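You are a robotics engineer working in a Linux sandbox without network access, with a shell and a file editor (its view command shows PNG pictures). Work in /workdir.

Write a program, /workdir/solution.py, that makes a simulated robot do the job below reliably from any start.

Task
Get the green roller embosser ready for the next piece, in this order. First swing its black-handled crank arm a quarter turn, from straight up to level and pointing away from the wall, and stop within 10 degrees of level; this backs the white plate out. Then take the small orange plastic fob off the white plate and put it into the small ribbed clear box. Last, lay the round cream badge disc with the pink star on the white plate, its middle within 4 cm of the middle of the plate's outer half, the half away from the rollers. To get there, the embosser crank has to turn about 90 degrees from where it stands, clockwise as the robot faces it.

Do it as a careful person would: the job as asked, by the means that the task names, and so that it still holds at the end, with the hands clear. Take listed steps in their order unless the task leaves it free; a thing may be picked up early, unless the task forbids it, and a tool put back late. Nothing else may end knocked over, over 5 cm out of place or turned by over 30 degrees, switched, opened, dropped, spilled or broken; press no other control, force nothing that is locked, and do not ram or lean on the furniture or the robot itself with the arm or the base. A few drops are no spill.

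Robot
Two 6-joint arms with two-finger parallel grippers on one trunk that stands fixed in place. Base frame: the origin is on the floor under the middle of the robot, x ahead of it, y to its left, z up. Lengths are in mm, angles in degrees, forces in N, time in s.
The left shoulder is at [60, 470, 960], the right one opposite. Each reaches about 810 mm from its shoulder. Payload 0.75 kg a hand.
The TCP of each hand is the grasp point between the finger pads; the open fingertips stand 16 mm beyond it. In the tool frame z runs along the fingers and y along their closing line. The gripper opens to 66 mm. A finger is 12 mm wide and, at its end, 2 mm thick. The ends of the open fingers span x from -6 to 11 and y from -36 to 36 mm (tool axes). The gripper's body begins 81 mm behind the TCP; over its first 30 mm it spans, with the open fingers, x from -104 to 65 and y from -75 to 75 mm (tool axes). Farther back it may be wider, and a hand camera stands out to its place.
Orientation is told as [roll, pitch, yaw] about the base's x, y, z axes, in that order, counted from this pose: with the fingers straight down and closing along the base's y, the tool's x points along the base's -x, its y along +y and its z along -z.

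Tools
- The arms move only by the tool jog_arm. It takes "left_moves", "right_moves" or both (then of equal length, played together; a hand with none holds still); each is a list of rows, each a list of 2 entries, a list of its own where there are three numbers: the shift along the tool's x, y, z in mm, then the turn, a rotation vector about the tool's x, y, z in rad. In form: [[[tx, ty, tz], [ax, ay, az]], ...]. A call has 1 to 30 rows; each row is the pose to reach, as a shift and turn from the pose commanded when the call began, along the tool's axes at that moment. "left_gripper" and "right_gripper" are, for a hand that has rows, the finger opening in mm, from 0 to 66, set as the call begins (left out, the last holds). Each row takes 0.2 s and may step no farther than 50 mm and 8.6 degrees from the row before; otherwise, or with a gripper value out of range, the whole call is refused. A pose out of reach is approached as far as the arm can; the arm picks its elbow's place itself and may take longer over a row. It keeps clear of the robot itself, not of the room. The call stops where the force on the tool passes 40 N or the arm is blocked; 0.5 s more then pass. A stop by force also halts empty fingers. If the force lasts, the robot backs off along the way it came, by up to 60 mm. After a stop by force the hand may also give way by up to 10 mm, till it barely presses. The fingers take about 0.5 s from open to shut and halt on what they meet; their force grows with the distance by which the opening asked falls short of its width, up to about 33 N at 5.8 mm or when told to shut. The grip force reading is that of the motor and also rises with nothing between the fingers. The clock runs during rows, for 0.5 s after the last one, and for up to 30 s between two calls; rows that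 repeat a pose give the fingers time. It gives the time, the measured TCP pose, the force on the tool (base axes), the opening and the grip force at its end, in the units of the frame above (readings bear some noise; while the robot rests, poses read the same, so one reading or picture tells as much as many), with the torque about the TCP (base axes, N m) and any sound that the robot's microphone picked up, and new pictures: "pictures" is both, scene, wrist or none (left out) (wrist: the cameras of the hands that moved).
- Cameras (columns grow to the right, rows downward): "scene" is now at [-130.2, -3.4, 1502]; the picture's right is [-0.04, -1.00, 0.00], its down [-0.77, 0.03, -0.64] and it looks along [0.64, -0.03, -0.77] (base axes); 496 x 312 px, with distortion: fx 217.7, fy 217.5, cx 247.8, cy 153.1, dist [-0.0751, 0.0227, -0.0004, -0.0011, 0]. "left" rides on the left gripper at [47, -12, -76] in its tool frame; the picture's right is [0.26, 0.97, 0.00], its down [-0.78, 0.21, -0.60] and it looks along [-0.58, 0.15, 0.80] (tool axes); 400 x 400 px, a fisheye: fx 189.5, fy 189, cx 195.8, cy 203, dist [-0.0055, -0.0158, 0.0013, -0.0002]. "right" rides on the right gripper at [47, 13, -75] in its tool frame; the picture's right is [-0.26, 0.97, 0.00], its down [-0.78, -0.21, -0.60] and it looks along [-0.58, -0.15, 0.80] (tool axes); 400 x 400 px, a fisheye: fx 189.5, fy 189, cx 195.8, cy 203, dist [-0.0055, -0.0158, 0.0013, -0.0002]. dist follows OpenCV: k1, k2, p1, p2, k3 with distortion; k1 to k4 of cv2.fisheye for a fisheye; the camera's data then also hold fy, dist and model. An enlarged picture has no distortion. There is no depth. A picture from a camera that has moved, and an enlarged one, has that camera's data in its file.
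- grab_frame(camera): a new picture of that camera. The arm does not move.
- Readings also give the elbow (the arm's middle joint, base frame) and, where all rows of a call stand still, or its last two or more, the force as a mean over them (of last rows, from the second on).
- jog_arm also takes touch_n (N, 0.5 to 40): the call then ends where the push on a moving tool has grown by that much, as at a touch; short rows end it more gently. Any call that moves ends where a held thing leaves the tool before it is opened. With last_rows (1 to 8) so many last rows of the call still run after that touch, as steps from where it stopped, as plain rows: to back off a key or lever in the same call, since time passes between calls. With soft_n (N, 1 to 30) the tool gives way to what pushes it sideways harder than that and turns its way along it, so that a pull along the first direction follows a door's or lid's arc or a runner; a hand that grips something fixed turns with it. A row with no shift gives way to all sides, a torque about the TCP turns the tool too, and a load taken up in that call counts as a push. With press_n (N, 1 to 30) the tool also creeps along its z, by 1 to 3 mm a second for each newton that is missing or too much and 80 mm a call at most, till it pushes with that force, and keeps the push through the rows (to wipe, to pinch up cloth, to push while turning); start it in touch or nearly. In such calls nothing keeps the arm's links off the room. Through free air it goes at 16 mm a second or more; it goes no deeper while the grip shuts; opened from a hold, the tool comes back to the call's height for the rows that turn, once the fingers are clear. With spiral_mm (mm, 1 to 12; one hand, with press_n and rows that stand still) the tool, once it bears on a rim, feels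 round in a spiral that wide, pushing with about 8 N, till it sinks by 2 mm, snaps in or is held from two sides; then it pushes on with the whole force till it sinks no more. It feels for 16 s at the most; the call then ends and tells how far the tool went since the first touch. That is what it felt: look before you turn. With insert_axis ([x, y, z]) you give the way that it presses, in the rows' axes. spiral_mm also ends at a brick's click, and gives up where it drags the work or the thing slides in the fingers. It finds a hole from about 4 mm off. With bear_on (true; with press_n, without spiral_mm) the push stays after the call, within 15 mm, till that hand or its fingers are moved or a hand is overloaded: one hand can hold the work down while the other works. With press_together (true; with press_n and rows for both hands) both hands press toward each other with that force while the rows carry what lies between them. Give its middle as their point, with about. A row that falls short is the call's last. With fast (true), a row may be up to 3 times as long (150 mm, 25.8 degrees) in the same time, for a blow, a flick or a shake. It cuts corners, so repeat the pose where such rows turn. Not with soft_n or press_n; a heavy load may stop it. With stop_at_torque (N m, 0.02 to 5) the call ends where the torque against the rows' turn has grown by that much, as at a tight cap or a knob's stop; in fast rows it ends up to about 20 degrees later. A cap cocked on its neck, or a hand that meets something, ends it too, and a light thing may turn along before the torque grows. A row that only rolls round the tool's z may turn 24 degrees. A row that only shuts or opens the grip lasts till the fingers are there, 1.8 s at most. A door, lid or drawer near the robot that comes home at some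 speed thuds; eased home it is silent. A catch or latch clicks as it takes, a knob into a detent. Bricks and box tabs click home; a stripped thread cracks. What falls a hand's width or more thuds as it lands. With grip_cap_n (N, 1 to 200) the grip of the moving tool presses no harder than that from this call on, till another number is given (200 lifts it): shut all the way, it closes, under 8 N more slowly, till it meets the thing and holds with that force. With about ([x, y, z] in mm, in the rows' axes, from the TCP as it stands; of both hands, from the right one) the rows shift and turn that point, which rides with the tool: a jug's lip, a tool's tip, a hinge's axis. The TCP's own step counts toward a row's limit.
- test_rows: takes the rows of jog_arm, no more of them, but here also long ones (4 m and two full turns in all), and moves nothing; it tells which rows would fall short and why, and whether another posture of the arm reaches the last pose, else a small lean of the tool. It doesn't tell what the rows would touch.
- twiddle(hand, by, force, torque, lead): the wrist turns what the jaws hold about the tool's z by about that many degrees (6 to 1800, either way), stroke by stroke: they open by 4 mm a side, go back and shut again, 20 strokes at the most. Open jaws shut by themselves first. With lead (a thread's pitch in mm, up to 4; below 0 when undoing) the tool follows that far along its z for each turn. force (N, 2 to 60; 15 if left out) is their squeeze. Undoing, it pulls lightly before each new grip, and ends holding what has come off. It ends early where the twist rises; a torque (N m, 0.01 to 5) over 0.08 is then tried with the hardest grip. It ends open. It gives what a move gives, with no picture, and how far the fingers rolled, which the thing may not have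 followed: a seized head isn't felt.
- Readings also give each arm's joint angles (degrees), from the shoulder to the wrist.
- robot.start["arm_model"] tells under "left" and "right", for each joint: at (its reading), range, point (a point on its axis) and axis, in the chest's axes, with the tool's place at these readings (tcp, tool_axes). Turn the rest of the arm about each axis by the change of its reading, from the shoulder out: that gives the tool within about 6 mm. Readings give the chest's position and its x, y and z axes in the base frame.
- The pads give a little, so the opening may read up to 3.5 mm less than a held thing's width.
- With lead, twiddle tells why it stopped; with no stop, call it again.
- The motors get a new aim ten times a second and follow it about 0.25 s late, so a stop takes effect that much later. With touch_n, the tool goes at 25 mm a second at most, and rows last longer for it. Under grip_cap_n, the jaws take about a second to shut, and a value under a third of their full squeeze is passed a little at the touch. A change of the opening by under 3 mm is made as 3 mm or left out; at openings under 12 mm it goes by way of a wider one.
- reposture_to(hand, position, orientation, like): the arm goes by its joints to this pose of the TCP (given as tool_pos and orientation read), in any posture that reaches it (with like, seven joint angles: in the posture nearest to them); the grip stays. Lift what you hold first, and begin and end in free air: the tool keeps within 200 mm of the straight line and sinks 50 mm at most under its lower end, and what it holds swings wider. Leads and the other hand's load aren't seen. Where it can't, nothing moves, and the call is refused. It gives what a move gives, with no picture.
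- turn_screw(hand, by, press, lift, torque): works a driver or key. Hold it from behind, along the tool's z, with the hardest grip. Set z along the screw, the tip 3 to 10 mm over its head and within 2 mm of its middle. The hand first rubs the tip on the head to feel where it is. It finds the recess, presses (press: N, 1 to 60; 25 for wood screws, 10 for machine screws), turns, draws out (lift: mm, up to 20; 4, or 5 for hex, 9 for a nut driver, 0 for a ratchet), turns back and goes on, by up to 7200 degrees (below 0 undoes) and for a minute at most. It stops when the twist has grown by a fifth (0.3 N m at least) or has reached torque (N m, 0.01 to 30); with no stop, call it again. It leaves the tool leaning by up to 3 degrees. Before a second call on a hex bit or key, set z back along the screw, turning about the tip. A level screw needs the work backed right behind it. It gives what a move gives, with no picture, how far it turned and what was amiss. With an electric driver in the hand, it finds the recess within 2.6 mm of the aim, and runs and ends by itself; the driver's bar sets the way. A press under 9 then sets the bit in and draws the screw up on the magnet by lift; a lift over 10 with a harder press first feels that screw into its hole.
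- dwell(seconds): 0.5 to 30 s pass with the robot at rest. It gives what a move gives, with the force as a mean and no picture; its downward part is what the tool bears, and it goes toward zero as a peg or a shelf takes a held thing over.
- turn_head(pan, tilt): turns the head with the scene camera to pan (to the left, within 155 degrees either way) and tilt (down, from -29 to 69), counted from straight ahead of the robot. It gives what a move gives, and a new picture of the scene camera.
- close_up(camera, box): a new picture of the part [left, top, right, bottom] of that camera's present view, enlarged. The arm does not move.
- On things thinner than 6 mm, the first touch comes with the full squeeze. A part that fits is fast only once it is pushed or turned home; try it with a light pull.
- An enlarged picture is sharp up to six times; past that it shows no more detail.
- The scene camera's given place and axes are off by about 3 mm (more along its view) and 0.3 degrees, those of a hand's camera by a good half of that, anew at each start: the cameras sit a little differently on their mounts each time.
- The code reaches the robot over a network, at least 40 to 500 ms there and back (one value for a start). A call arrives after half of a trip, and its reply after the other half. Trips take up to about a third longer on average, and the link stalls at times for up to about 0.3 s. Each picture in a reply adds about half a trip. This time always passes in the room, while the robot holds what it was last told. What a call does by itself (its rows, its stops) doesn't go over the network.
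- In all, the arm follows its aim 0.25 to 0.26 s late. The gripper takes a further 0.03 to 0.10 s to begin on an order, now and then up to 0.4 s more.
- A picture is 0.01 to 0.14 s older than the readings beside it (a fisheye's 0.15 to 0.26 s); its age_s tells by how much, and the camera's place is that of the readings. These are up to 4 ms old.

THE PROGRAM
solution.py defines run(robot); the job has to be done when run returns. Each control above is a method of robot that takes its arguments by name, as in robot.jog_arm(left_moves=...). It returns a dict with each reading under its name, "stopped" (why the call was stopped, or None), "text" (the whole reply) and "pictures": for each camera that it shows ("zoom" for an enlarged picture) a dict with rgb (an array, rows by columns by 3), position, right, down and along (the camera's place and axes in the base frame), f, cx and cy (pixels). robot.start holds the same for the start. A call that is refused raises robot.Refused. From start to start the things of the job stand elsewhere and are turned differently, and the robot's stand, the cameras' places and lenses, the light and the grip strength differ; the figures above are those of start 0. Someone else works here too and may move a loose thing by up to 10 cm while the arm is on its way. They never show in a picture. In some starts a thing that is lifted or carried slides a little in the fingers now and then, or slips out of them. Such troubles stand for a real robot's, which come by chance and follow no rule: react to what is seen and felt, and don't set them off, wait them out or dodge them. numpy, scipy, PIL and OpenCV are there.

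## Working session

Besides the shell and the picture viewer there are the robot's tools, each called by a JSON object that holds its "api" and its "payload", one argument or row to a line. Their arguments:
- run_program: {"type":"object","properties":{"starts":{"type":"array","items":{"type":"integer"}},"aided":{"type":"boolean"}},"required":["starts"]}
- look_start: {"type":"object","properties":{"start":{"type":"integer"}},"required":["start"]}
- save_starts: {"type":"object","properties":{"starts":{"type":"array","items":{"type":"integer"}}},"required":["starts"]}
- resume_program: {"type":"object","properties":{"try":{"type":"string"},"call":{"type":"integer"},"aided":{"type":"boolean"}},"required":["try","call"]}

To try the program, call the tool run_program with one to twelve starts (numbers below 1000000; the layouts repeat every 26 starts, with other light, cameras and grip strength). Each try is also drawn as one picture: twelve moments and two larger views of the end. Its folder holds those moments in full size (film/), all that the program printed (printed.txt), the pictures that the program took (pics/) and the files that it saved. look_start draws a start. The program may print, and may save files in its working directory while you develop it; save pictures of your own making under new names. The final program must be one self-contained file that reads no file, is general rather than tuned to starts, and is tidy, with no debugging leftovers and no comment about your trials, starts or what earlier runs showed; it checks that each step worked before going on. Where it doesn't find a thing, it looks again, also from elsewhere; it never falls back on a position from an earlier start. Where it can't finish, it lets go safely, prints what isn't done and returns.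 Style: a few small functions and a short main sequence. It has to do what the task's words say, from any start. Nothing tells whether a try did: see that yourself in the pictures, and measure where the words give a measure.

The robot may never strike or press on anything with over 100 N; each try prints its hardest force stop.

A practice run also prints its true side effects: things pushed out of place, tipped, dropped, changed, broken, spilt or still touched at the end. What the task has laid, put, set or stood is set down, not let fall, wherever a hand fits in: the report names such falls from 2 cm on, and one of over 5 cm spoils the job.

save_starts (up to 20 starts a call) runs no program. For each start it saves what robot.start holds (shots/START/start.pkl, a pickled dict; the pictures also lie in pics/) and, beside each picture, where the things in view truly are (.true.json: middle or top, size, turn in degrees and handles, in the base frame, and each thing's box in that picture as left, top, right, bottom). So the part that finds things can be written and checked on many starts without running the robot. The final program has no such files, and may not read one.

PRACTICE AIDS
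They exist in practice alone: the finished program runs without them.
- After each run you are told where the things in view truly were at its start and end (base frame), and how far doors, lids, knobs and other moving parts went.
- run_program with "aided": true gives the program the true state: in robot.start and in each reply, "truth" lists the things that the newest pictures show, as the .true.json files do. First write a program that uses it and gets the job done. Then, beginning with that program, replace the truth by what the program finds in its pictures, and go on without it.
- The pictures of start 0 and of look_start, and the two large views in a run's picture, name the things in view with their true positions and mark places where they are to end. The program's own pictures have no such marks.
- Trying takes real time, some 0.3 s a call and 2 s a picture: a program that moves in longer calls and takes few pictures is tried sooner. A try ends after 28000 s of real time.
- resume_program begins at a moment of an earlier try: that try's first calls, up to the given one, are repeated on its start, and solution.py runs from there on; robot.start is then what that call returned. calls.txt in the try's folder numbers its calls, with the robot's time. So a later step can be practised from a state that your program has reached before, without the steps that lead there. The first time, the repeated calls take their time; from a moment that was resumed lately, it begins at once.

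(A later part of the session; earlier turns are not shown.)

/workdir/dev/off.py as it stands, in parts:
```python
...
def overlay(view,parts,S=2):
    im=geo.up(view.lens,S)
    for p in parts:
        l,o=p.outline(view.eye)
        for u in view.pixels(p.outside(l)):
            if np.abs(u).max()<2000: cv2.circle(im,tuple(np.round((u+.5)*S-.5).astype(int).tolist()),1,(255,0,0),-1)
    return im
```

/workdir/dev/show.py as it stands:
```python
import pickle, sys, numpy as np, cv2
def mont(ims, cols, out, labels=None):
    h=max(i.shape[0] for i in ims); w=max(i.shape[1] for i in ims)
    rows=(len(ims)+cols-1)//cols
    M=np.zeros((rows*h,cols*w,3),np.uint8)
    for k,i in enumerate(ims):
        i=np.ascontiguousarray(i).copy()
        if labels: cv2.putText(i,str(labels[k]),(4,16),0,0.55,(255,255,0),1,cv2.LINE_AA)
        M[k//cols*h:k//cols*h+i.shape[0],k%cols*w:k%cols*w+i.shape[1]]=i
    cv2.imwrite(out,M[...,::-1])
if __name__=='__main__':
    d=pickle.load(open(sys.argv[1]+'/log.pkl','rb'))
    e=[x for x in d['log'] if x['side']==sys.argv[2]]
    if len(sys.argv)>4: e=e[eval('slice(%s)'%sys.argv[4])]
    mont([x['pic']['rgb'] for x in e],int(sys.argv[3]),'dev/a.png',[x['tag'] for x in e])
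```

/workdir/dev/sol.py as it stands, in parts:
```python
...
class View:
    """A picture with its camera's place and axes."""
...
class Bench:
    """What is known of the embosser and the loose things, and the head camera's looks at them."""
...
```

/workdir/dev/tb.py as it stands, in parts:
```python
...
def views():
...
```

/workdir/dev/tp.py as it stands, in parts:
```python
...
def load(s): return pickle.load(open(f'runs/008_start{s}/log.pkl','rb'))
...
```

View /workdir/runs/010_start0/film.png

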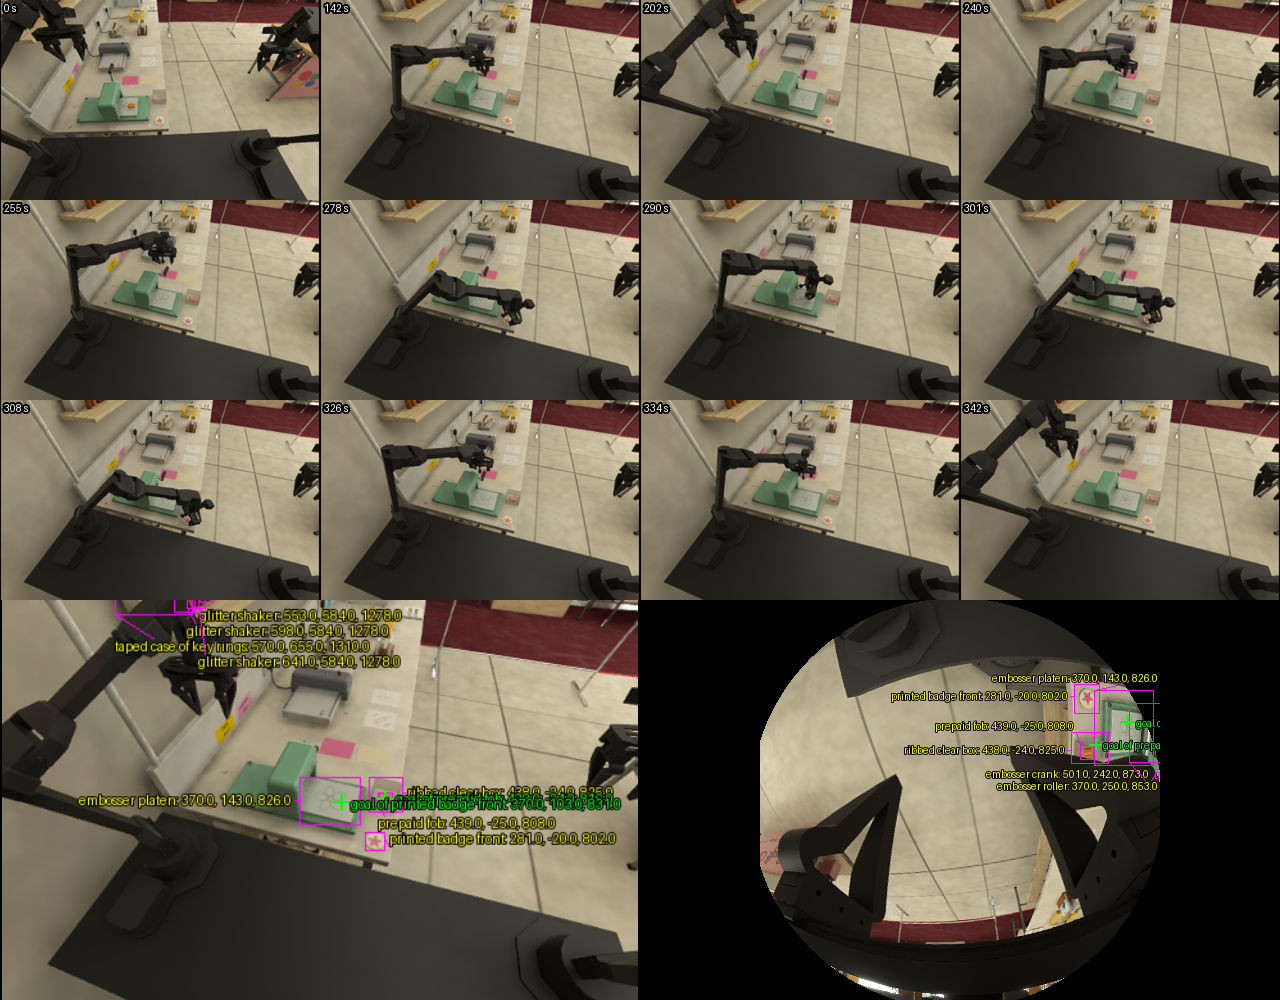

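```bash
cd /workdir; cut -c1-260 runs/010_start5/log.txt | sed -n 125,215p
```

```text
TOUCH_DOWN
  #117 t203 l tip[ -94.8 -271.4    6.5] lag[ 2.9 -2.9  6.8] rot[-0.4 -0.6 -0.2] w56.5 f[ 2.6 -5.9  9.1] g14.5 s453 TRUE pri[ -89. -269.    2.]y-90t0
  #118 t205 l tip[ -94.7 -271.5    6.5] lag[ 3.  -3.   9.3] rot[-0.4 -0.6  0.1] w56.5 f[ 2.8 -6.8 13.8] g13.6 s453
RELEASE
  #119 t208 l tip[ -95.1 -271.8    6.6] lag[ 2.6 -3.3  9.4] rot[-0.5 -0.7  0.1] w66.0 f[ 5.1 -8.3  1.8] g0.1 s452
  #120 t210 l tip[ -95.6 -266.7   64.3] lag[ -0.4   5.1 -15.3] rot[2.2 0.8 0.2] w66.0 f[-0.7  3.7 -9. ] g0.1 s467
  #121 t215 l tip[-89.9  32.4 345.8] lag[ 1.7 -0.7 -5.4] rot[0.1 1.  0. ] w66.0 f[ -0.7  -1.1 -10.3] g0.1 s465
  #122 t217 l tip[-96.8  28.1 348.4] lag[ 1.7  0.9 -3.5] rot[0.1 0.9 0.2] w66.0 f[ -1.9   3.1 -11.6] g0.0 s466
#123 SURVEY frame[371.5 346.6 793.8  -0.1] crank 124.4 plate -92.7 fob[  77.1 -273.1    0.     1.5]0.80 box[  66.3 -273.     0.     2.2]0.85 badge[ -89.  -270.     0.    -1.4]0.94 
TAKE_HANDLE
  #124 t226 l tip[123.8 -61.6 153. ] lag[1.8 0.3 6. ] rot[-0.4 -0.2  0.1] w66.0 f[ 3.5 -1.2  7. ] g0.1 s430
  #125 LOOK crank handle[ 90.    0.  125.  121.4] sc0.77 tip[128.  -59.4 150.3] shift[-2.8 -3.8 -2.1] twist[-0.9 -0.1  0.8]
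  #126 t228 l tip[134.5 -64.4 118.1] lag[-0.5 -0.   5.5] rot[ 0.  -0.4 -0.7] w66.0 f[-10.6   5.5   3.1] g0.1 s429
  #127 LOOK crank handle[ 90.    0.  125.  121.2] sc0.82 tip[134.6 -63.6 116.2] shift[-2.6 -3.  -4. ] twist[-1.2 -0.6  0.9]
  #128 t231 l tip[143.7 -66.2  94.4] lag[-3.3 -2.1  2. ] rot[ 0.1  0.2 -0.4] w65.8 f[-14.4   4.5   1.4] g0.0 s436
  #129 LOOK crank handle[ 90.    0.  125.  120.4] sc0.88 tip[144.7 -66.3  95.2] shift[-1.7 -3.1 -3.2] twist[-0.6 -0.1  1.1]
  #130 t233 l tip[156.  -72.   84.5] lag[-3.1 -9.5  7.6] rot[-0.9 -0.3 -0.5] w65.0 f[-6.4 -3.7  7.2] g0.1 s437 TRUE crank 129.1
  #131 t234 l tip[157.9 -72.8  82.9] lag[ -1.  -17.5  11.6] rot[-1.8 -1.  -0.5] w64.2 f[  1.5 -13.   11.1] g0.1 s435 TRUE crank 136.8
  #132 t236 l tip[162.2 -54.6  79.4] lag[3.3 0.6 8.1] rot[-0.3 -0.8  0.2] w21.0 f[-1.6  2.5  4.9] g25.1 s434 TRUE crank 135.5
SWING_HANDLE
  #133 t240 l tip[159.7 -80.3 100.5] lag[ -2.5 -10.1 -12.8] rot[-0.   1.6 -1. ] w21.5 f[ 20.2 -11.1  -5.9] g24.7 s414 TRUE crank 104.5
  #135 t242 l tip[164.9 -81.5 106. ] lag[ -2.8  -8.7 -18.1] rot[-0.1  1.7 -0.5] w21.5 f[ 12.  -11.9 -15.6] g25.5 s415 TRUE crank 100.6
  #137 t243 l tip[164.9 -81.4 112.2] lag[ -2.7  -8.1 -17.2] rot[-0.1  1.7 -0.5] w21.5 f[ 11.5 -11.1 -14.1] g24.5 s417 TRUE crank 96.5
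  #139 t245 l tip[164.1 -85.7 122. ] lag[-0.5 -4.5  9.6] rot[-1.  -0.4  0.2] w64.8 f[-4.2 -1.4  9. ] g0.0 s418 TRUE crank 97.1
  #140 t247 l tip[152.2 -75.1 188.9] lag[ -1.   -1.2 -15.2] rot[ 0.1  2.1 -0. ] w66.0 f[-1.9  0.  -9.6] g0.0 s437 TRUE crank 97.3
  #141 LOOK crank handle[ 90.    0.  125.   98.4] sc0.92 tip[152.5 -72.4 192.5] shift[ 3.6 -0.7  0.8] twist[-1.7 -0.1  1.1]
TAKE_HANDLE
  #142 t250 l tip[120.8 -73.2 177.4] lag[-1.2  1.  -1. ] rot[-0.3  0.4  0. ] w66.0 f[-10.4   7.7  -5.4] g0.0 s444
  #143 LOOK crank handle[ 90.    0.  125.   98.6] sc0.86 tip[116.1 -75.8 172. ] shift[-1.1 -3.4 -4.6] twist[-1.6  0.8  0.5]
  #144 t252 l tip[134.7 -75.7 147.8] lag[-3.3 -0.5  0.4] rot[0.1 0.5 0. ] w66.0 f[-11.3   4.7  -0.2] g0.0 s445
  #145 LOOK crank handle[ 90.    0.  125.   96.7] sc0.87 tip[134.3 -75.2 149.7] shift[-1.5 -2.9 -2.7] twist[-2.   0.8  0.6]
  #146 t255 l tip[146.5 -74.  128. ] lag[-3.3 -0.   0.4] rot[0.1 0.5 0.2] w66.0 f[-12.2   5.6  -1. ] g0.2 s446
  #147 LOOK crank handle[ 90.    0.  125.   96.2] sc0.91 tip[146.6 -73.8 127.7] shift[-1.4 -2.7 -3. ] twist[-1.8  0.7  0.8]
  #148 t257 l tip[156.5 -74.9 108.3] lag[-2.6 -0.4 -0.1] rot[-0.1  0.6  0.2] w66.0 f[-12.2   4.7  -0.2] g0.0 s448
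  #149 t258 l tip[157.  -75.1 108.5] lag[-1.4 -0.9 -0.3] rot[-0.1  0.5  0.2] w66.0 f[-6.8  2.4  1.7] g0.1 s448
  #150 t261 l tip[157.6 -75.6 108.9] lag[-0.8 -1.4  0.1] rot[-0.1  0.2  0.2] w21.5 f[-1.3  0.3  1.8] g25.4 s448
SWING_HANDLE
  #151 t264 l tip[156.4 -76.5 105.2] lag[ -1.2   0.4 -11.9] rot[ 0.8  1.4 -0.3] w21.5 f[13.8 -8.2  0.1] g24.6 s443 TRUE crank 98.3
  #153 t266 l tip[158.  -74.  106.8] lag[ -1.4   1.5 -22.4] rot[0.7 1.9 0. ] w21.5 f[  5.6  -1.6 -14. ] g25.2 s446 TRUE crank 96.3
  #155 t268 l tip[158.3 -72.6 116.5] lag[ -1.6   2.9 -23.4] rot[0.7 2.2 0.4] w21.5 f[  4.4  -0.7 -14.6] g25.1 s450 TRUE crank 89.2
  #157 t270 l tip[157.4 -72.9 116.4] lag[-0.8 -0.1  0.5] rot[-0.1  0.3 -0. ] w65.8 f[-3.5  1.3  1.3] g0.1 s451 TRUE crank 88.9
  #158 t272 l tip[147.7 -69.2 186.3] lag[ -0.1   1.9 -16.1] rot[0.8 1.8 0.5] w65.8 f[-1.4  1.3 -9.5] g0.0 s478
  #159 LOOK crank handle[ 90.    0.  125.   89.7] sc0.92 tip[147.  -74.7 190.5] shift[ 0.1 -4.3 -2.3] twist[-1.5  0.9  0.2]
  #160 t277 l tip[-90.   32.9 345.1] lag[ 1.5 -0.3 -6.1] rot[ 0.1  0.8 -0.1] w65.8 f[ 0.1 -1.4 -9.6] g0.0 s464
  #161 t278 l tip[-91.8  28.6 346.1] lag[-0.3 -0.2 -2.8] rot[ 0.   0.4 -0.1] w65.8 f[-1.4 -1.4 -7.8] g0.0 s464
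#162 SURVEY frame[371.5 346.6 793.8  -0.1] crank 89.1 plate -82.7 fob[  76.8 -273.2    0.     0.9]0.81 box[  66.4 -273.     0.     2.3]0.86 badge[ -89.  -270.1    0.    -0.8]0.94 
PICK
  #163 t288 l tip[ -88.  -266.5   70.2] lag[1.  3.6 0.2] rot[ 0.5 -0.3  0.4] w65.8 f[-7.3 12.5  0.7] g0.1 s466
  #164 LOOK badge[ -90.9 -268.8    0.    -0.6] sc0.95 tip[ -93.3 -265.7   65.2] shift[-5.2 -3.6 -7.2] twist[-2.2  0.5  0.5]
  #165 t290 l tip[ -90.7 -272.3   38.3] lag[1.2 0.  3.5] rot[ 0.1 -0.6  0.2] w65.8 f[-2.1  3.2  5.1] g0.1 s466
  #166 LOOK badge[ -92.4 -267.8    0.     1.3] sc0.94 tip[ -91.1 -271.6   38.4] shift[-5.6 -2.9 -7.2] twist[-2.1  0.3  0. ]
  #167 t292 l tip[ -91.7 -270.5   17.9] lag[ 2.  -2.7  5.4] rot[-0.2 -0.6 -0. ] w65.8 f[ 1.  -4.2  5.9] g0.0 s462
  #168 LOOK badge[ -93.  -267.6    0.     1.4] sc0.94 tip[ -91.8 -270.6   18.1] shift[-5.7 -3.  -7. ] twist[-2.2  0.3  0.3]
  #169 t294 l tip[ -92.8 -267.2   13.8] lag[ 2.2 -2.3  3.1] rot[ 0.  -0.3  0.1] w65.8 f[ 2.2 -5.8  4.9] g0.1 s459
  #170 LOOK badge[ -92.9 -267.8    0.    -0.7] sc0.94 tip[ -92.6 -267.3   13.9] shift[-5.6 -3.1 -6.9] twist[-2.2  0.3  0.3]
  HOMED badge cost 0.6 lean 0 heading -60 tip[ -92.9 -267.8    0. ]
TOUCH_DOWN
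  #171 t296 l tip[ -92.6 -267.9    5.8] lag[ 2.6 -2.3  4.9] rot[-0.2 -0.5  0.1] w65.8 f[ 2.1 -3.9  5.4] g0.1 s457
  #172 t298 l tip[ -92.4 -267.8    3. ] lag[ 2.8 -2.3  4.6] rot[-0.2 -0.4  0.1] w65.8 f[ 1.8 -4.1  5.1] g0.1 s458
  #173 t299 l tip[ -92.5 -267.4    0.2] lag[ 2.7 -1.9  4.3] rot[-0.2 -0.4  0.1] w65.8 f[ 1.4 -4.4  5.4] g0.1 s457
  #174 t300 l tip[ -92.3 -267.8   -0.4] lag[ 2.9 -2.2  6.2] rot[-0.2 -0.5  0.1] w65.8 f[ 2.2 -4.2 10.1] g0.1 s457
  #175 LOOK badge[ -93.2 -267.5    0.     2.6] sc0.84 tip[ -92.3 -267.4   -0.2] shift[-5.5 -2.7 -6.7] twist[-2.3  0.6  0.6]
  #176 t303 l tip[ -89.4 -266.1   -0.5] lag[ 5.8 -0.9  5.9] rot[-0.3 -0.8  0.3] w56.5 f[ 3.8 -5.1 10.1] g14.6 s456 TRUE pri[ -85. -267.    2.]y-88t0
  #177 t305 l tip[ -91.2 -261.1   26.7] lag[ -1.8   5.  -15.8] rot[ 2.1  1.  -0. ] w56.5 f[-2.5  3.4 -9.2] g15.0 s464 TRUE pri[ -87. -263.   29.]y-89t1
  #178 t309 l tip[   2.7 -134.8   75.5] lag[ 2.7 -2.3  5.5] rot[-0.2 -0.5  0.3] w56.5 f[ 2.8 -3.1  6.8] g14.3 s431 TRUE pri[   7. -137.   78.]y-104t2
  #179 LOOK plate[  0.  -82.4   0.    0. ] sc0.45 tip[   7.7 -137.1   77.6] shift[-0.6 -5.  -4.6] twist[-2.   1.3  1.1]
   TEXT t: 311.5 | left_tool_pos: [372.3, 215.8, 850.9] | left_orientation: [1.8, 1.3, -76.3] | left_ft_force: [1.3, -0.8, 0.5] | left_mean force: [2.41, -0.94, 7.46] | left_torque: [-0.03, 0.08, 0.06] | left_width: 28.0 | left_grip_force: 0.0 | left_joint ang
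!! send the left arm was stopped: stopped in row 7 (left hand): the held thing left the tool; the commanded pose is now the measured one
!! home_in the left arm was stopped: stopped in row 7 (left hand): the held thing left the tool; the commanded pose is now the measured one
PUT_BACK
!! send the badge slipped out
!! put_back the badge slipped out
  #182 t320 l tip[-90.7  34.1 346.3] lag[ 0.9  0.9 -4.9] rot[ 0.2  0.7 -0.1] w0.0 f[-0.9 -1.7 -9.3] g12.5 s466 TRUE crank 89.1 pri[  10. -131.   33.]y-103t0
  #183 t322 l tip[-92.5  29.1 346.3] lag[-0.4  0.9 -0.3] rot[-0.2  0.3 -0.6] w65.5 f[ 3.5 -2.7  2.3] g0.1 s466
#184 SURVEY frame[371.5 346.6 793.8  -0.1] crank 89.4 plate -82.6 fob[  69.7 -273.4    0.     2.4]0.91 box[  66.4 -273.     0.     2.4]0.86 badge[  10.5 -131.1   31.    -0.8]0.95 
END 321.8 cpu 50.048677039
```

```bash
cd /workdir; grep -n -B12 -A3 "left the tool" runs/010_start6/log.txt | cut -c1-240 | head -60; cat runs/010_start6/printed.txt | head -30
```

```text
157-  #144 LOOK plate[  0. -84.   0.   0.] sc0.39 tip[   0.4 -135.6   72.9] shift[-2.1  2.6  4.9] twist[-0.2  1.   2.6]
158-  #145 t248 l tip[   2.8 -132.3   41.2] lag[ 3.8 -1.7  6.8] rot[-0.7 -0.6  0.1] w56.5 f[ 5.9 -5.5  4.8] g16.4 s515 TRUE pri[   2. -130.   40.]y-104t5
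159-  #146 LOOK plate[  0.  -83.7   0.    0. ] sc0.41 tip[   2.4 -132.5   40.8] shift[-2.6  2.4  4.4] twist[0.  0.7 2.6]
160-  #147 t250 l tip[   2.1 -137.8   33.6] lag[ 6.  -5.7 24.4] rot[-1.8 -1.6 -0.1] w56.5 f[-11.1  15.8  16.4] g15.9 s515 TRUE crank 107.4 pri[   2. -135.   33.]y-104t1
161-  #148 LOOK plate[  0.  -83.6   0.    0. ] sc0.37 tip[   1.5 -136.8   33.2] shift[-3.2  3.3  4.1] twist[0.1 0.6 2.5] TRUE crank 108.3
162-  #149 t251 l tip[   1.7 -144.7   33.5] lag[  7.6 -16.8  41.9] rot[-4.  -2.4 -0.1] w56.5 f[  9.  -13.8  36.3] g16.1 s513 TRUE crank 132.1 pri[   2. -143.   34.]y-104t1
163-  #150 LOOK plate[  0.  -83.5   0.    0. ] sc0.27 tip[   1.2 -145.1   33.4] shift[-3.6  2.8  4. ] twist[-0.1  0.6  2.5]
164-   TEXT t: 252.7 | left_tool_pos: [372.3, 51.3, 849.1] | left_orientation: [1.7, -4.2, -77.7] | left_ft_force: [-6.6, 8.6, -1.1] | left_torque: [-0.21, -0.18, -0.02] | left_width: 56.5 | left_grip_force: 15.8 | left_joint angles: [53.2,
165-!! send the left arm was stopped: stopped in row 2 (left hand): the force on the tool passed its limit at 40 N (the readings are from after the stop); the commanded pose is now the measured one
166-!! home_in the left arm was stopped: stopped in row 2 (left hand): the force on the tool passed its limit at 40 N (the readings are from after the stop); the commanded pose is now the measured one
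167-PUT_BACK
168-   TEXT t: 254.5 | left_tool_pos: [358.5, 33.7, 912.4] | left_orientation: [1.7, -3.8, -75.1] | left_ft_force: [4.7, -9.2, 3.0] | left_torque: [-0.02, 0.07, 0.01] | left_width: 31.7 | left_grip_force: 0.1 | left_joint angles: [55.7, 34.
169:!! send the left arm was stopped: stopped in row 5 (left hand): the held thing left the tool; the commanded pose is now the measured one
170:!! put_back the left arm was stopped: stopped in row 5 (left hand): the held thing left the tool; the commanded pose is now the measured one
171-PUT_BACK
172-!! send the badge slipped out
173-!! put_back the badge slipped out
Trouble: the left arm was stopped: stopped in row 3 (left hand): the force on the tool passed its limit at 43 N (the readings are from after the stop); the commanded pose is now the measured one
Trouble: the left arm was stopped: stopped in row 2 (left hand): the force on the tool passed its limit at 40 N (the readings are from after the stop); the commanded pose is now the measured one
Trouble: the left arm was stopped: stopped in row 5 (left hand): the held thing left the tool; the commanded pose is now the measured one
Trouble: the badge slipped out
Trouble: the left arm was stopped: stopped in row 4 (left hand): the force on the tool passed its limit at 40 N (the readings are from after the stop); the commanded pose is now the measured one
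Trouble: the head camera does not see the crank
Trouble: the head camera does not see the crank
Trouble: the head camera does not see the crank
Trouble: the head camera does not see the crank
Not done: turn the crank level
```

```bash
cd /workdir; sed -n 170,182p runs/010_start5/calls.txt | cut -c1-200; ls runs/010_start5/pics | grep left | grep png | tail -12; cat dev/pm.py
```

```text
170 294.4 s grab_frame
171 296.3 s jog_arm
172 297.7 s jog_arm
173 299.0 s jog_arm
174 300.3 s jog_arm
175 300.6 s grab_frame
176 303.2 s jog_arm
177 305.4 s jog_arm
178 308.8 s jog_arm
179 309.0 s grab_frame
180 311.5 s jog_arm
181 315.3 s jog_arm
182 320.4 s jog_arm
145_left.png
147_left.png
152_left.png
154_left.png
156_left.png
159_left.png
164_left.png
166_left.png
168_left.png
170_left.png
175_left.png
179_left.png
import sys,glob,cv2,os
from show import mont
run=sys.argv[1]; ims=[];lab=[]
fs=sorted(glob.glob(run+'/pics/*.png'))
for k in sys.argv[3:]:
    for f in fs:
        if int(os.path.basename(f).split('_')[0])==int(k): ims.append(cv2.imread(f)[...,::-1]); lab.append(os.path.basename(f))
mont(ims,int(sys.argv[2]),'dev/a.png',lab)
```

```bash
cd /workdir; python3 - <<'E'
import cv2,numpy as np
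ims=[]
for k in (104,108,110,112,115,175,179):
    import glob
    f=glob.glob(f'runs/010_start5/pics/{k:03d}_left.png')
    if not f: print(k,'none'); continue
    im=cv2.imread(f[0]); c=im[110:260,110:330]
    c=cv2.resize(c,None,fx=2.6,fy=2.6,interpolation=cv2.INTER_CUBIC); cv2.putText(c,str(k),(5,20),0,0.7,(0,0,255),2); ims.append(c)
while len(ims)%2: ims.append(ims[0]*0)
cv2.imwrite('dev/a.png',np.vstack([np.hstack(ims[i:i+2]) for i in range(0,len(ims),2)]))
E
```

```text
(no output)
```

View /workdir/dev/a.png

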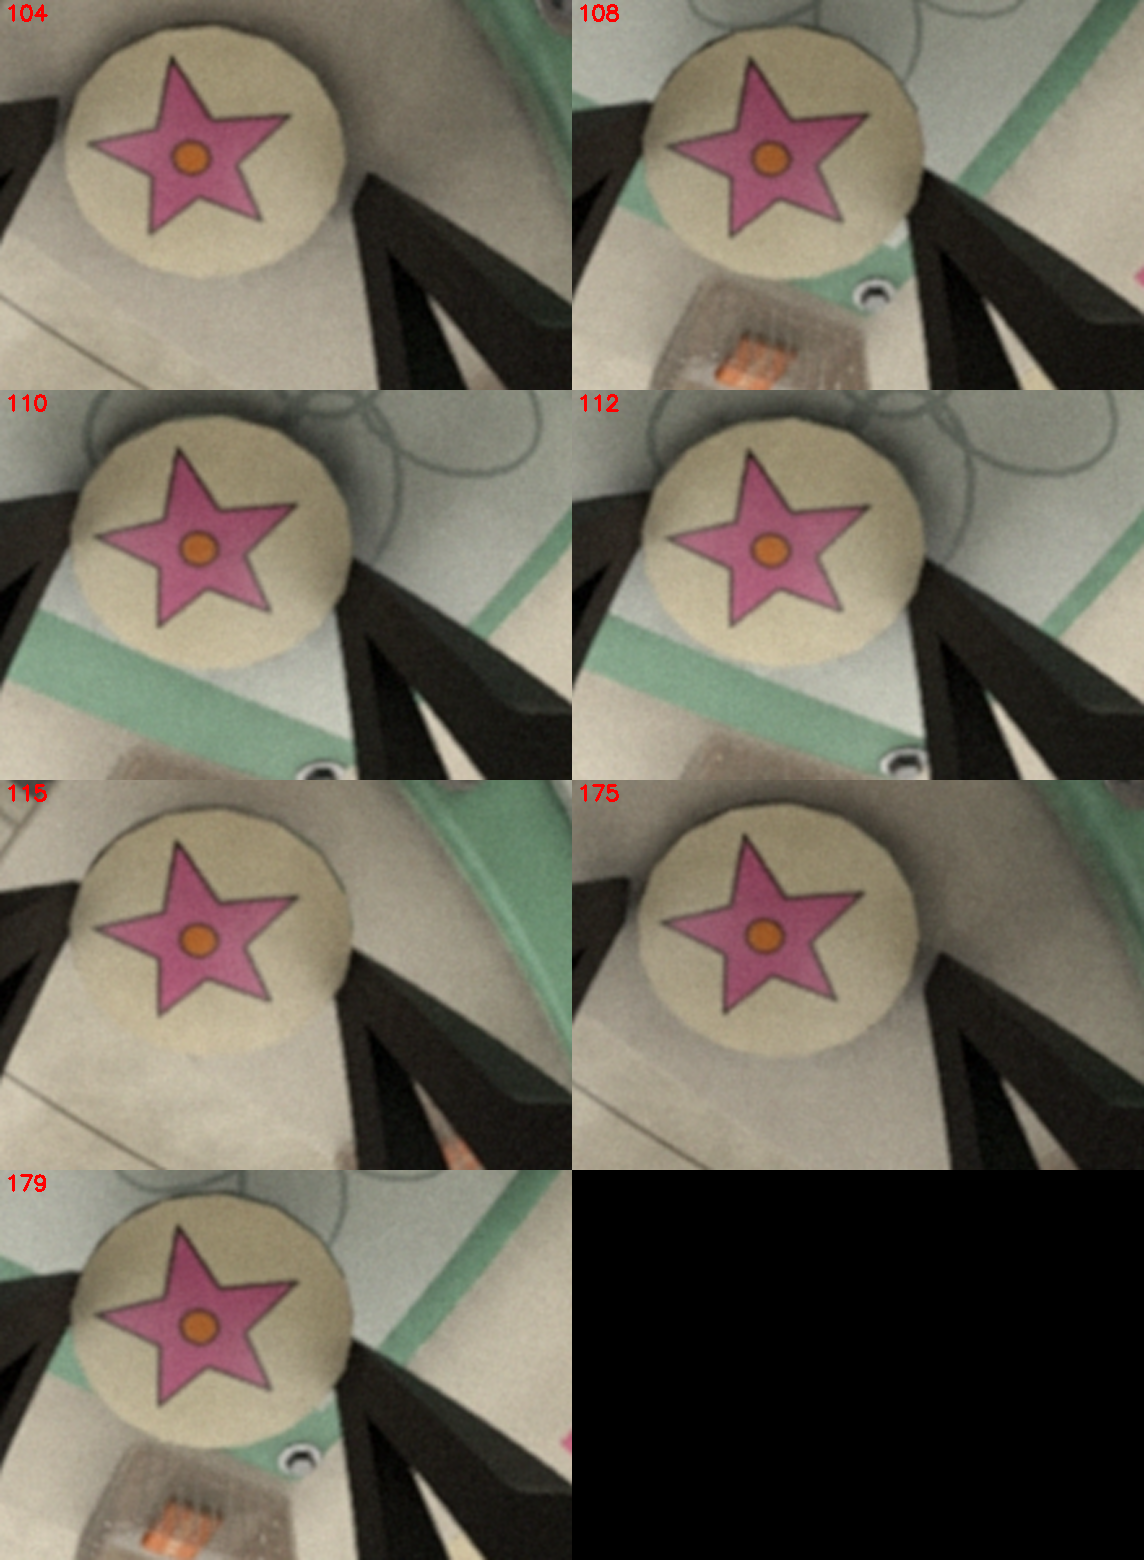

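```bash
cd /workdir; cat > solution.py <<'E'
import numpy as np
def tr(rep):
    return [(t['centre'],t['tilt']) for t in rep.get('truth') or [] if t['name'][:3]=='pri']
def run(robot):
    def mv(dz,n,dx=0,**k):
        rows=[[[dx*(i+1)/n,0,-dz*(i+1)/n],[0,0,0]] for i in range(n)]; rows+=rows[-1:]*2
        r=robot.jog_arm(left_moves=rows,pictures='both',**k)
        print(round(r['t'],1),dz,r['left_tool_pos'],r['left_width'],r['left_grip_force'],tr(r),r['stopped'])
        return r
    print(robot.start['left_tool_pos'],robot.start['left_width'])
    mv(45,4)
    for i in range(5):
        mv(50,3); 
        if mv(-50,5)['left_width']<50: break
        robot.dwell(seconds=5)
E
```

```text
(no output)
```

{"api": "resume_program", "payload": {
  "try": "010_start5",
  "call": 176,
  "aided": true
}}

```text
start 5: the program ran to its end; ended at 339 s after 12 calls; force stops 1, the hardest at 52 N; side effects: badge front was dropped, not set down; picture: runs/011_start5/film.png
truly, at the start (base frame, mm): embosser crank middle [501.0, 350.0, 977.0], turned to 180.0 degrees (shut 0.0, open 720.0); prepaid fob middle [370.0, 245.0, 835.0], turned -90.0 degrees; ribbed clear box middle [440.0, 75.0, 825.0], turned -90.0 degrees; printed badge front middle [280.0, 80.0, 802.0], turned -90.0 degrees; embosser platen top top [370.0, 295.0, 831.0], turned 0.0 degrees; embosser platen middle [370.0, 295.0, 826.0], slid to 55.0 (shut 0.0, open 220.0)
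truly, at the end (base frame, mm): embosser crank middle [501.0, 298.0, 926.0], turned to 91.1 degrees (shut 0.0, open 720.0); prepaid fob middle [435.0, 78.0, 808.0], turned -87.0 degrees; ribbed clear box middle [435.0, 77.0, 825.0], turned -88.0 degrees; printed badge front middle [281.0, 86.0, 802.0], turned -86.0 degrees; embosser platen top top [370.0, 268.0, 831.0], turned 0.0 degrees; embosser platen middle [370.0, 268.0, 826.0], slid to 27.8 (shut 0.0, open 220.0); greeting card middle [630.0, 140.0, 800.0], turned 0.0 degrees; greeting card middle [630.0, 280.0, 800.0], turned 0.0 degrees
truly, parts that move: embosser crank turns from 0 (shut) to 720 (open) degrees: 180 at the start, 43.2 to 180 on the way, 91.1 at the end; embosser platen slides from 0 (shut) to 220 (open) mm: 55 at the start, 13.2 to 55 on the way, 27.8 at the end
[288.4, 80.7, 816.0] 56.5
305.2 45 [283.7, 85.9, 840.2] 56.5 14.5 [([279.0, 88.0, 826.0], 2)] None
307.0 50 [283.8, 82.2, 889.4] 56.5 14.6 [([279.0, 84.0, 875.0], 2)] None
309.2 -50 [285.5, 78.3, 859.9] 56.5 15.0 [([282.0, 80.0, 846.0], 1)] None
316.7 50 [283.9, 82.0, 889.8] 56.5 14.6 [([279.0, 84.0, 876.0], 2)] None
318.9 -50 [285.8, 77.5, 860.5] 56.5 15.0 [([282.0, 79.0, 847.0], 1)] None
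326.4 50 [284.0, 81.2, 889.2] 56.5 14.6 [([279.0, 83.0, 876.0], 2)] None
328.6 -50 [285.4, 77.9, 860.0] 56.5 15.0 [([282.0, 80.0, 846.0], 1)] None
336.4 50 [283.5, 81.3, 890.4] 28.5 0.0 [([281.0, 86.0, 802.0], 0)] stopped in row 5 (left hand): the held thing left the tool; the commanded pose is now the measured one
338.6 -50 [282.5, 82.4, 847.3] 0.0 9.3 [([281.0, 86.0, 802.0], 0)] None
```

```bash
cd /workdir; cat > dev/grip_test.py <<'E'
import numpy as np
CAP=200
def tr(rep):
    return [(t['centre'],t['tilt']) for t in rep.get('truth') or [] if t['name'][:3]=='pri']
def run(robot):
    def mv(dz,n,dx=0,**k):
        rows=[[[dx*(i+1)/n,0,-dz*(i+1)/n],[0,0,0]] for i in range(n)]; rows+=rows[-1:]*2
        r=robot.jog_arm(left_moves=rows,pictures='both',**k)
        print(round(r['t'],1),dz,r['left_tool_pos'],r['left_width'],r['left_grip_force'],tr(r),r['stopped'])
        return r
    mv(0,4,left_gripper=0,grip_cap_n=CAP)
    mv(35,4)
    for i in range(10):
        mv(40,3); 
        if mv(-40,5)['left_width']<50: break
        robot.dwell(seconds=3)
E
cp dev/grip_test.py solution.py
```

```text
(no output)
```

{"api": "resume_program", "payload": {
  "try": "010_start5",
  "call": 175,
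  "aided": true
}}

```text
start 5: the program ran to its end; ended at 341 s after 16 calls; force stops 1, the hardest at 52 N; side effects: none; picture: runs/012_start5/film.png
truly, at the start (base frame, mm): embosser crank middle [501.0, 350.0, 977.0], turned to 180.0 degrees (shut 0.0, open 720.0); prepaid fob middle [370.0, 245.0, 835.0], turned -90.0 degrees; ribbed clear box middle [440.0, 75.0, 825.0], turned -90.0 degrees; printed badge front middle [280.0, 80.0, 802.0], turned -90.0 degrees; embosser platen top top [370.0, 295.0, 831.0], turned 0.0 degrees; embosser platen middle [370.0, 295.0, 826.0], slid to 55.0 (shut 0.0, open 220.0)
truly, at the end (base frame, mm): embosser crank middle [501.0, 298.0, 926.0], turned to 91.1 degrees (shut 0.0, open 720.0); prepaid fob middle [435.0, 78.0, 808.0], turned -87.0 degrees; ribbed clear box middle [435.0, 77.0, 825.0], turned -88.0 degrees; printed badge front middle [277.0, 86.0, 802.0], turned -86.0 degrees; embosser platen top top [370.0, 268.0, 831.0], turned 0.0 degrees; embosser platen middle [370.0, 268.0, 826.0], slid to 27.8 (shut 0.0, open 220.0); greeting card middle [630.0, 140.0, 800.0], turned 0.0 degrees; greeting card middle [630.0, 280.0, 800.0], turned 0.0 degrees
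truly, parts that move: embosser crank turns from 0 (shut) to 720 (open) degrees: 180 at the start, 43.2 to 180 on the way, 91.1 at the end; embosser platen slides from 0 (shut) to 220 (open) mm: 55 at the start, 13.2 to 55 on the way, 27.8 at the end
302.7 0 [287.1, 79.8, 815.9] 56.5 24.9 [([284.0, 82.0, 802.0], 0)] None
304.7 35 [283.3, 86.4, 830.3] 56.5 25.0 [([279.0, 89.0, 816.0], 1)] None
306.5 40 [283.6, 83.9, 869.3] 56.5 25.4 [([279.0, 86.0, 855.0], 1)] None
308.7 -40 [286.2, 78.2, 850.5] 56.5 25.0 [([283.0, 80.0, 836.0], 1)] None
314.2 40 [283.3, 83.4, 870.5] 56.5 24.9 [([279.0, 86.0, 857.0], 1)] None
316.4 -40 [285.9, 78.4, 850.3] 56.5 25.0 [([282.0, 80.0, 836.0], 1)] None
321.9 40 [283.7, 82.7, 869.2] 56.5 25.0 [([279.0, 85.0, 855.0], 1)] None
324.1 -40 [285.7, 78.4, 851.0] 56.5 25.8 [([282.0, 80.0, 837.0], 1)] None
329.6 40 [282.9, 83.5, 870.7] 56.5 25.1 [([279.0, 85.0, 857.0], 1)] None
331.8 -40 [285.4, 78.2, 850.1] 56.5 24.8 [([282.0, 80.0, 836.0], 1)] None
338.1 40 [283.2, 82.1, 872.3] 0.0 13.9 [([277.0, 86.0, 802.0], 0)] stopped in row 5 (left hand): the held thing left the tool; the commanded pose is now the measured one
340.3 -40 [283.1, 82.1, 839.9] 0.0 13.6 [([277.0, 86.0, 802.0], 0)] None
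```

```bash
cd /workdir; cat dev/off.py dev/show.py; cat > dev/vv.py <<'E'
"""python3 dev/vv.py RUN cols call...  -> overlay of logged fitted views"""
import sys,pickle,numpy as np,cv2
from off import *
import sol
from show import mont
P=pickle.load(open(sys.argv[1]+'/views.pkl','rb')); ims=[];lab=[]
for p in P:
    if p['tag'].split()[0] in sys.argv[3:]:
        v=sol.View(p['pic'],0.3); v.eye,v.axes=p['eye'],p['axes']; b=sol.Bench(None)
        for k,q in p['poses'].items(): getattr(b,k).pose=q
        ims.append(overlay(v,[sol.BASE,sol.HOUSING,b.plate,b.handle,b.fob,b.box,b.badge])); lab.append(p['tag'])
mont(ims,int(sys.argv[2]),'dev/a.png',lab)
E
python3 dev/vv.py runs/010_start5 2 55 57 65 115
```

```text
import sys,json,pickle,cv2; sys.path.insert(0,'dev')
from sol import *
import sol, geo
from show import mont
np.set_printoptions(precision=1,suppress=True,linewidth=170)
def loadpic(f):
    p=json.load(open(f+'.json')); p['rgb']=cv2.imread(f+'.png')[...,::-1].copy(); return p
def overlay(view,parts,S=2):
    im=geo.up(view.lens,S)
    for p in parts:
        l,o=p.outline(view.eye)
        for u in view.pixels(p.outside(l)):
            if np.abs(u).max()<2000: cv2.circle(im,tuple(np.round((u+.5)*S-.5).astype(int).tolist()),1,(255,0,0),-1)
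    return im
import pickle, sys, numpy as np, cv2
def mont(ims, cols, out, labels=None):
    h=max(i.shape[0] for i in ims); w=max(i.shape[1] for i in ims)
    rows=(len(ims)+cols-1)//cols
    M=np.zeros((rows*h,cols*w,3),np.uint8)
    for k,i in enumerate(ims):
        i=np.ascontiguousarray(i).copy()
        if labels: cv2.putText(i,str(labels[k]),(4,16),0,0.55,(255,255,0),1,cv2.LINE_AA)
        M[k//cols*h:k//cols*h+i.shape[0],k%cols*w:k%cols*w+i.shape[1]]=i
    cv2.imwrite(out,M[...,::-1])
if __name__=='__main__':
    d=pickle.load(open(sys.argv[1]+'/log.pkl','rb'))
    e=[x for x in d['log'] if x['side']==sys.argv[2]]
    if len(sys.argv)>4: e=e[eval('slice(%s)'%sys.argv[4])]
    mont([x['pic']['rgb'] for x in e],int(sys.argv[3]),'dev/a.png',[x['tag'] for x in e])
```

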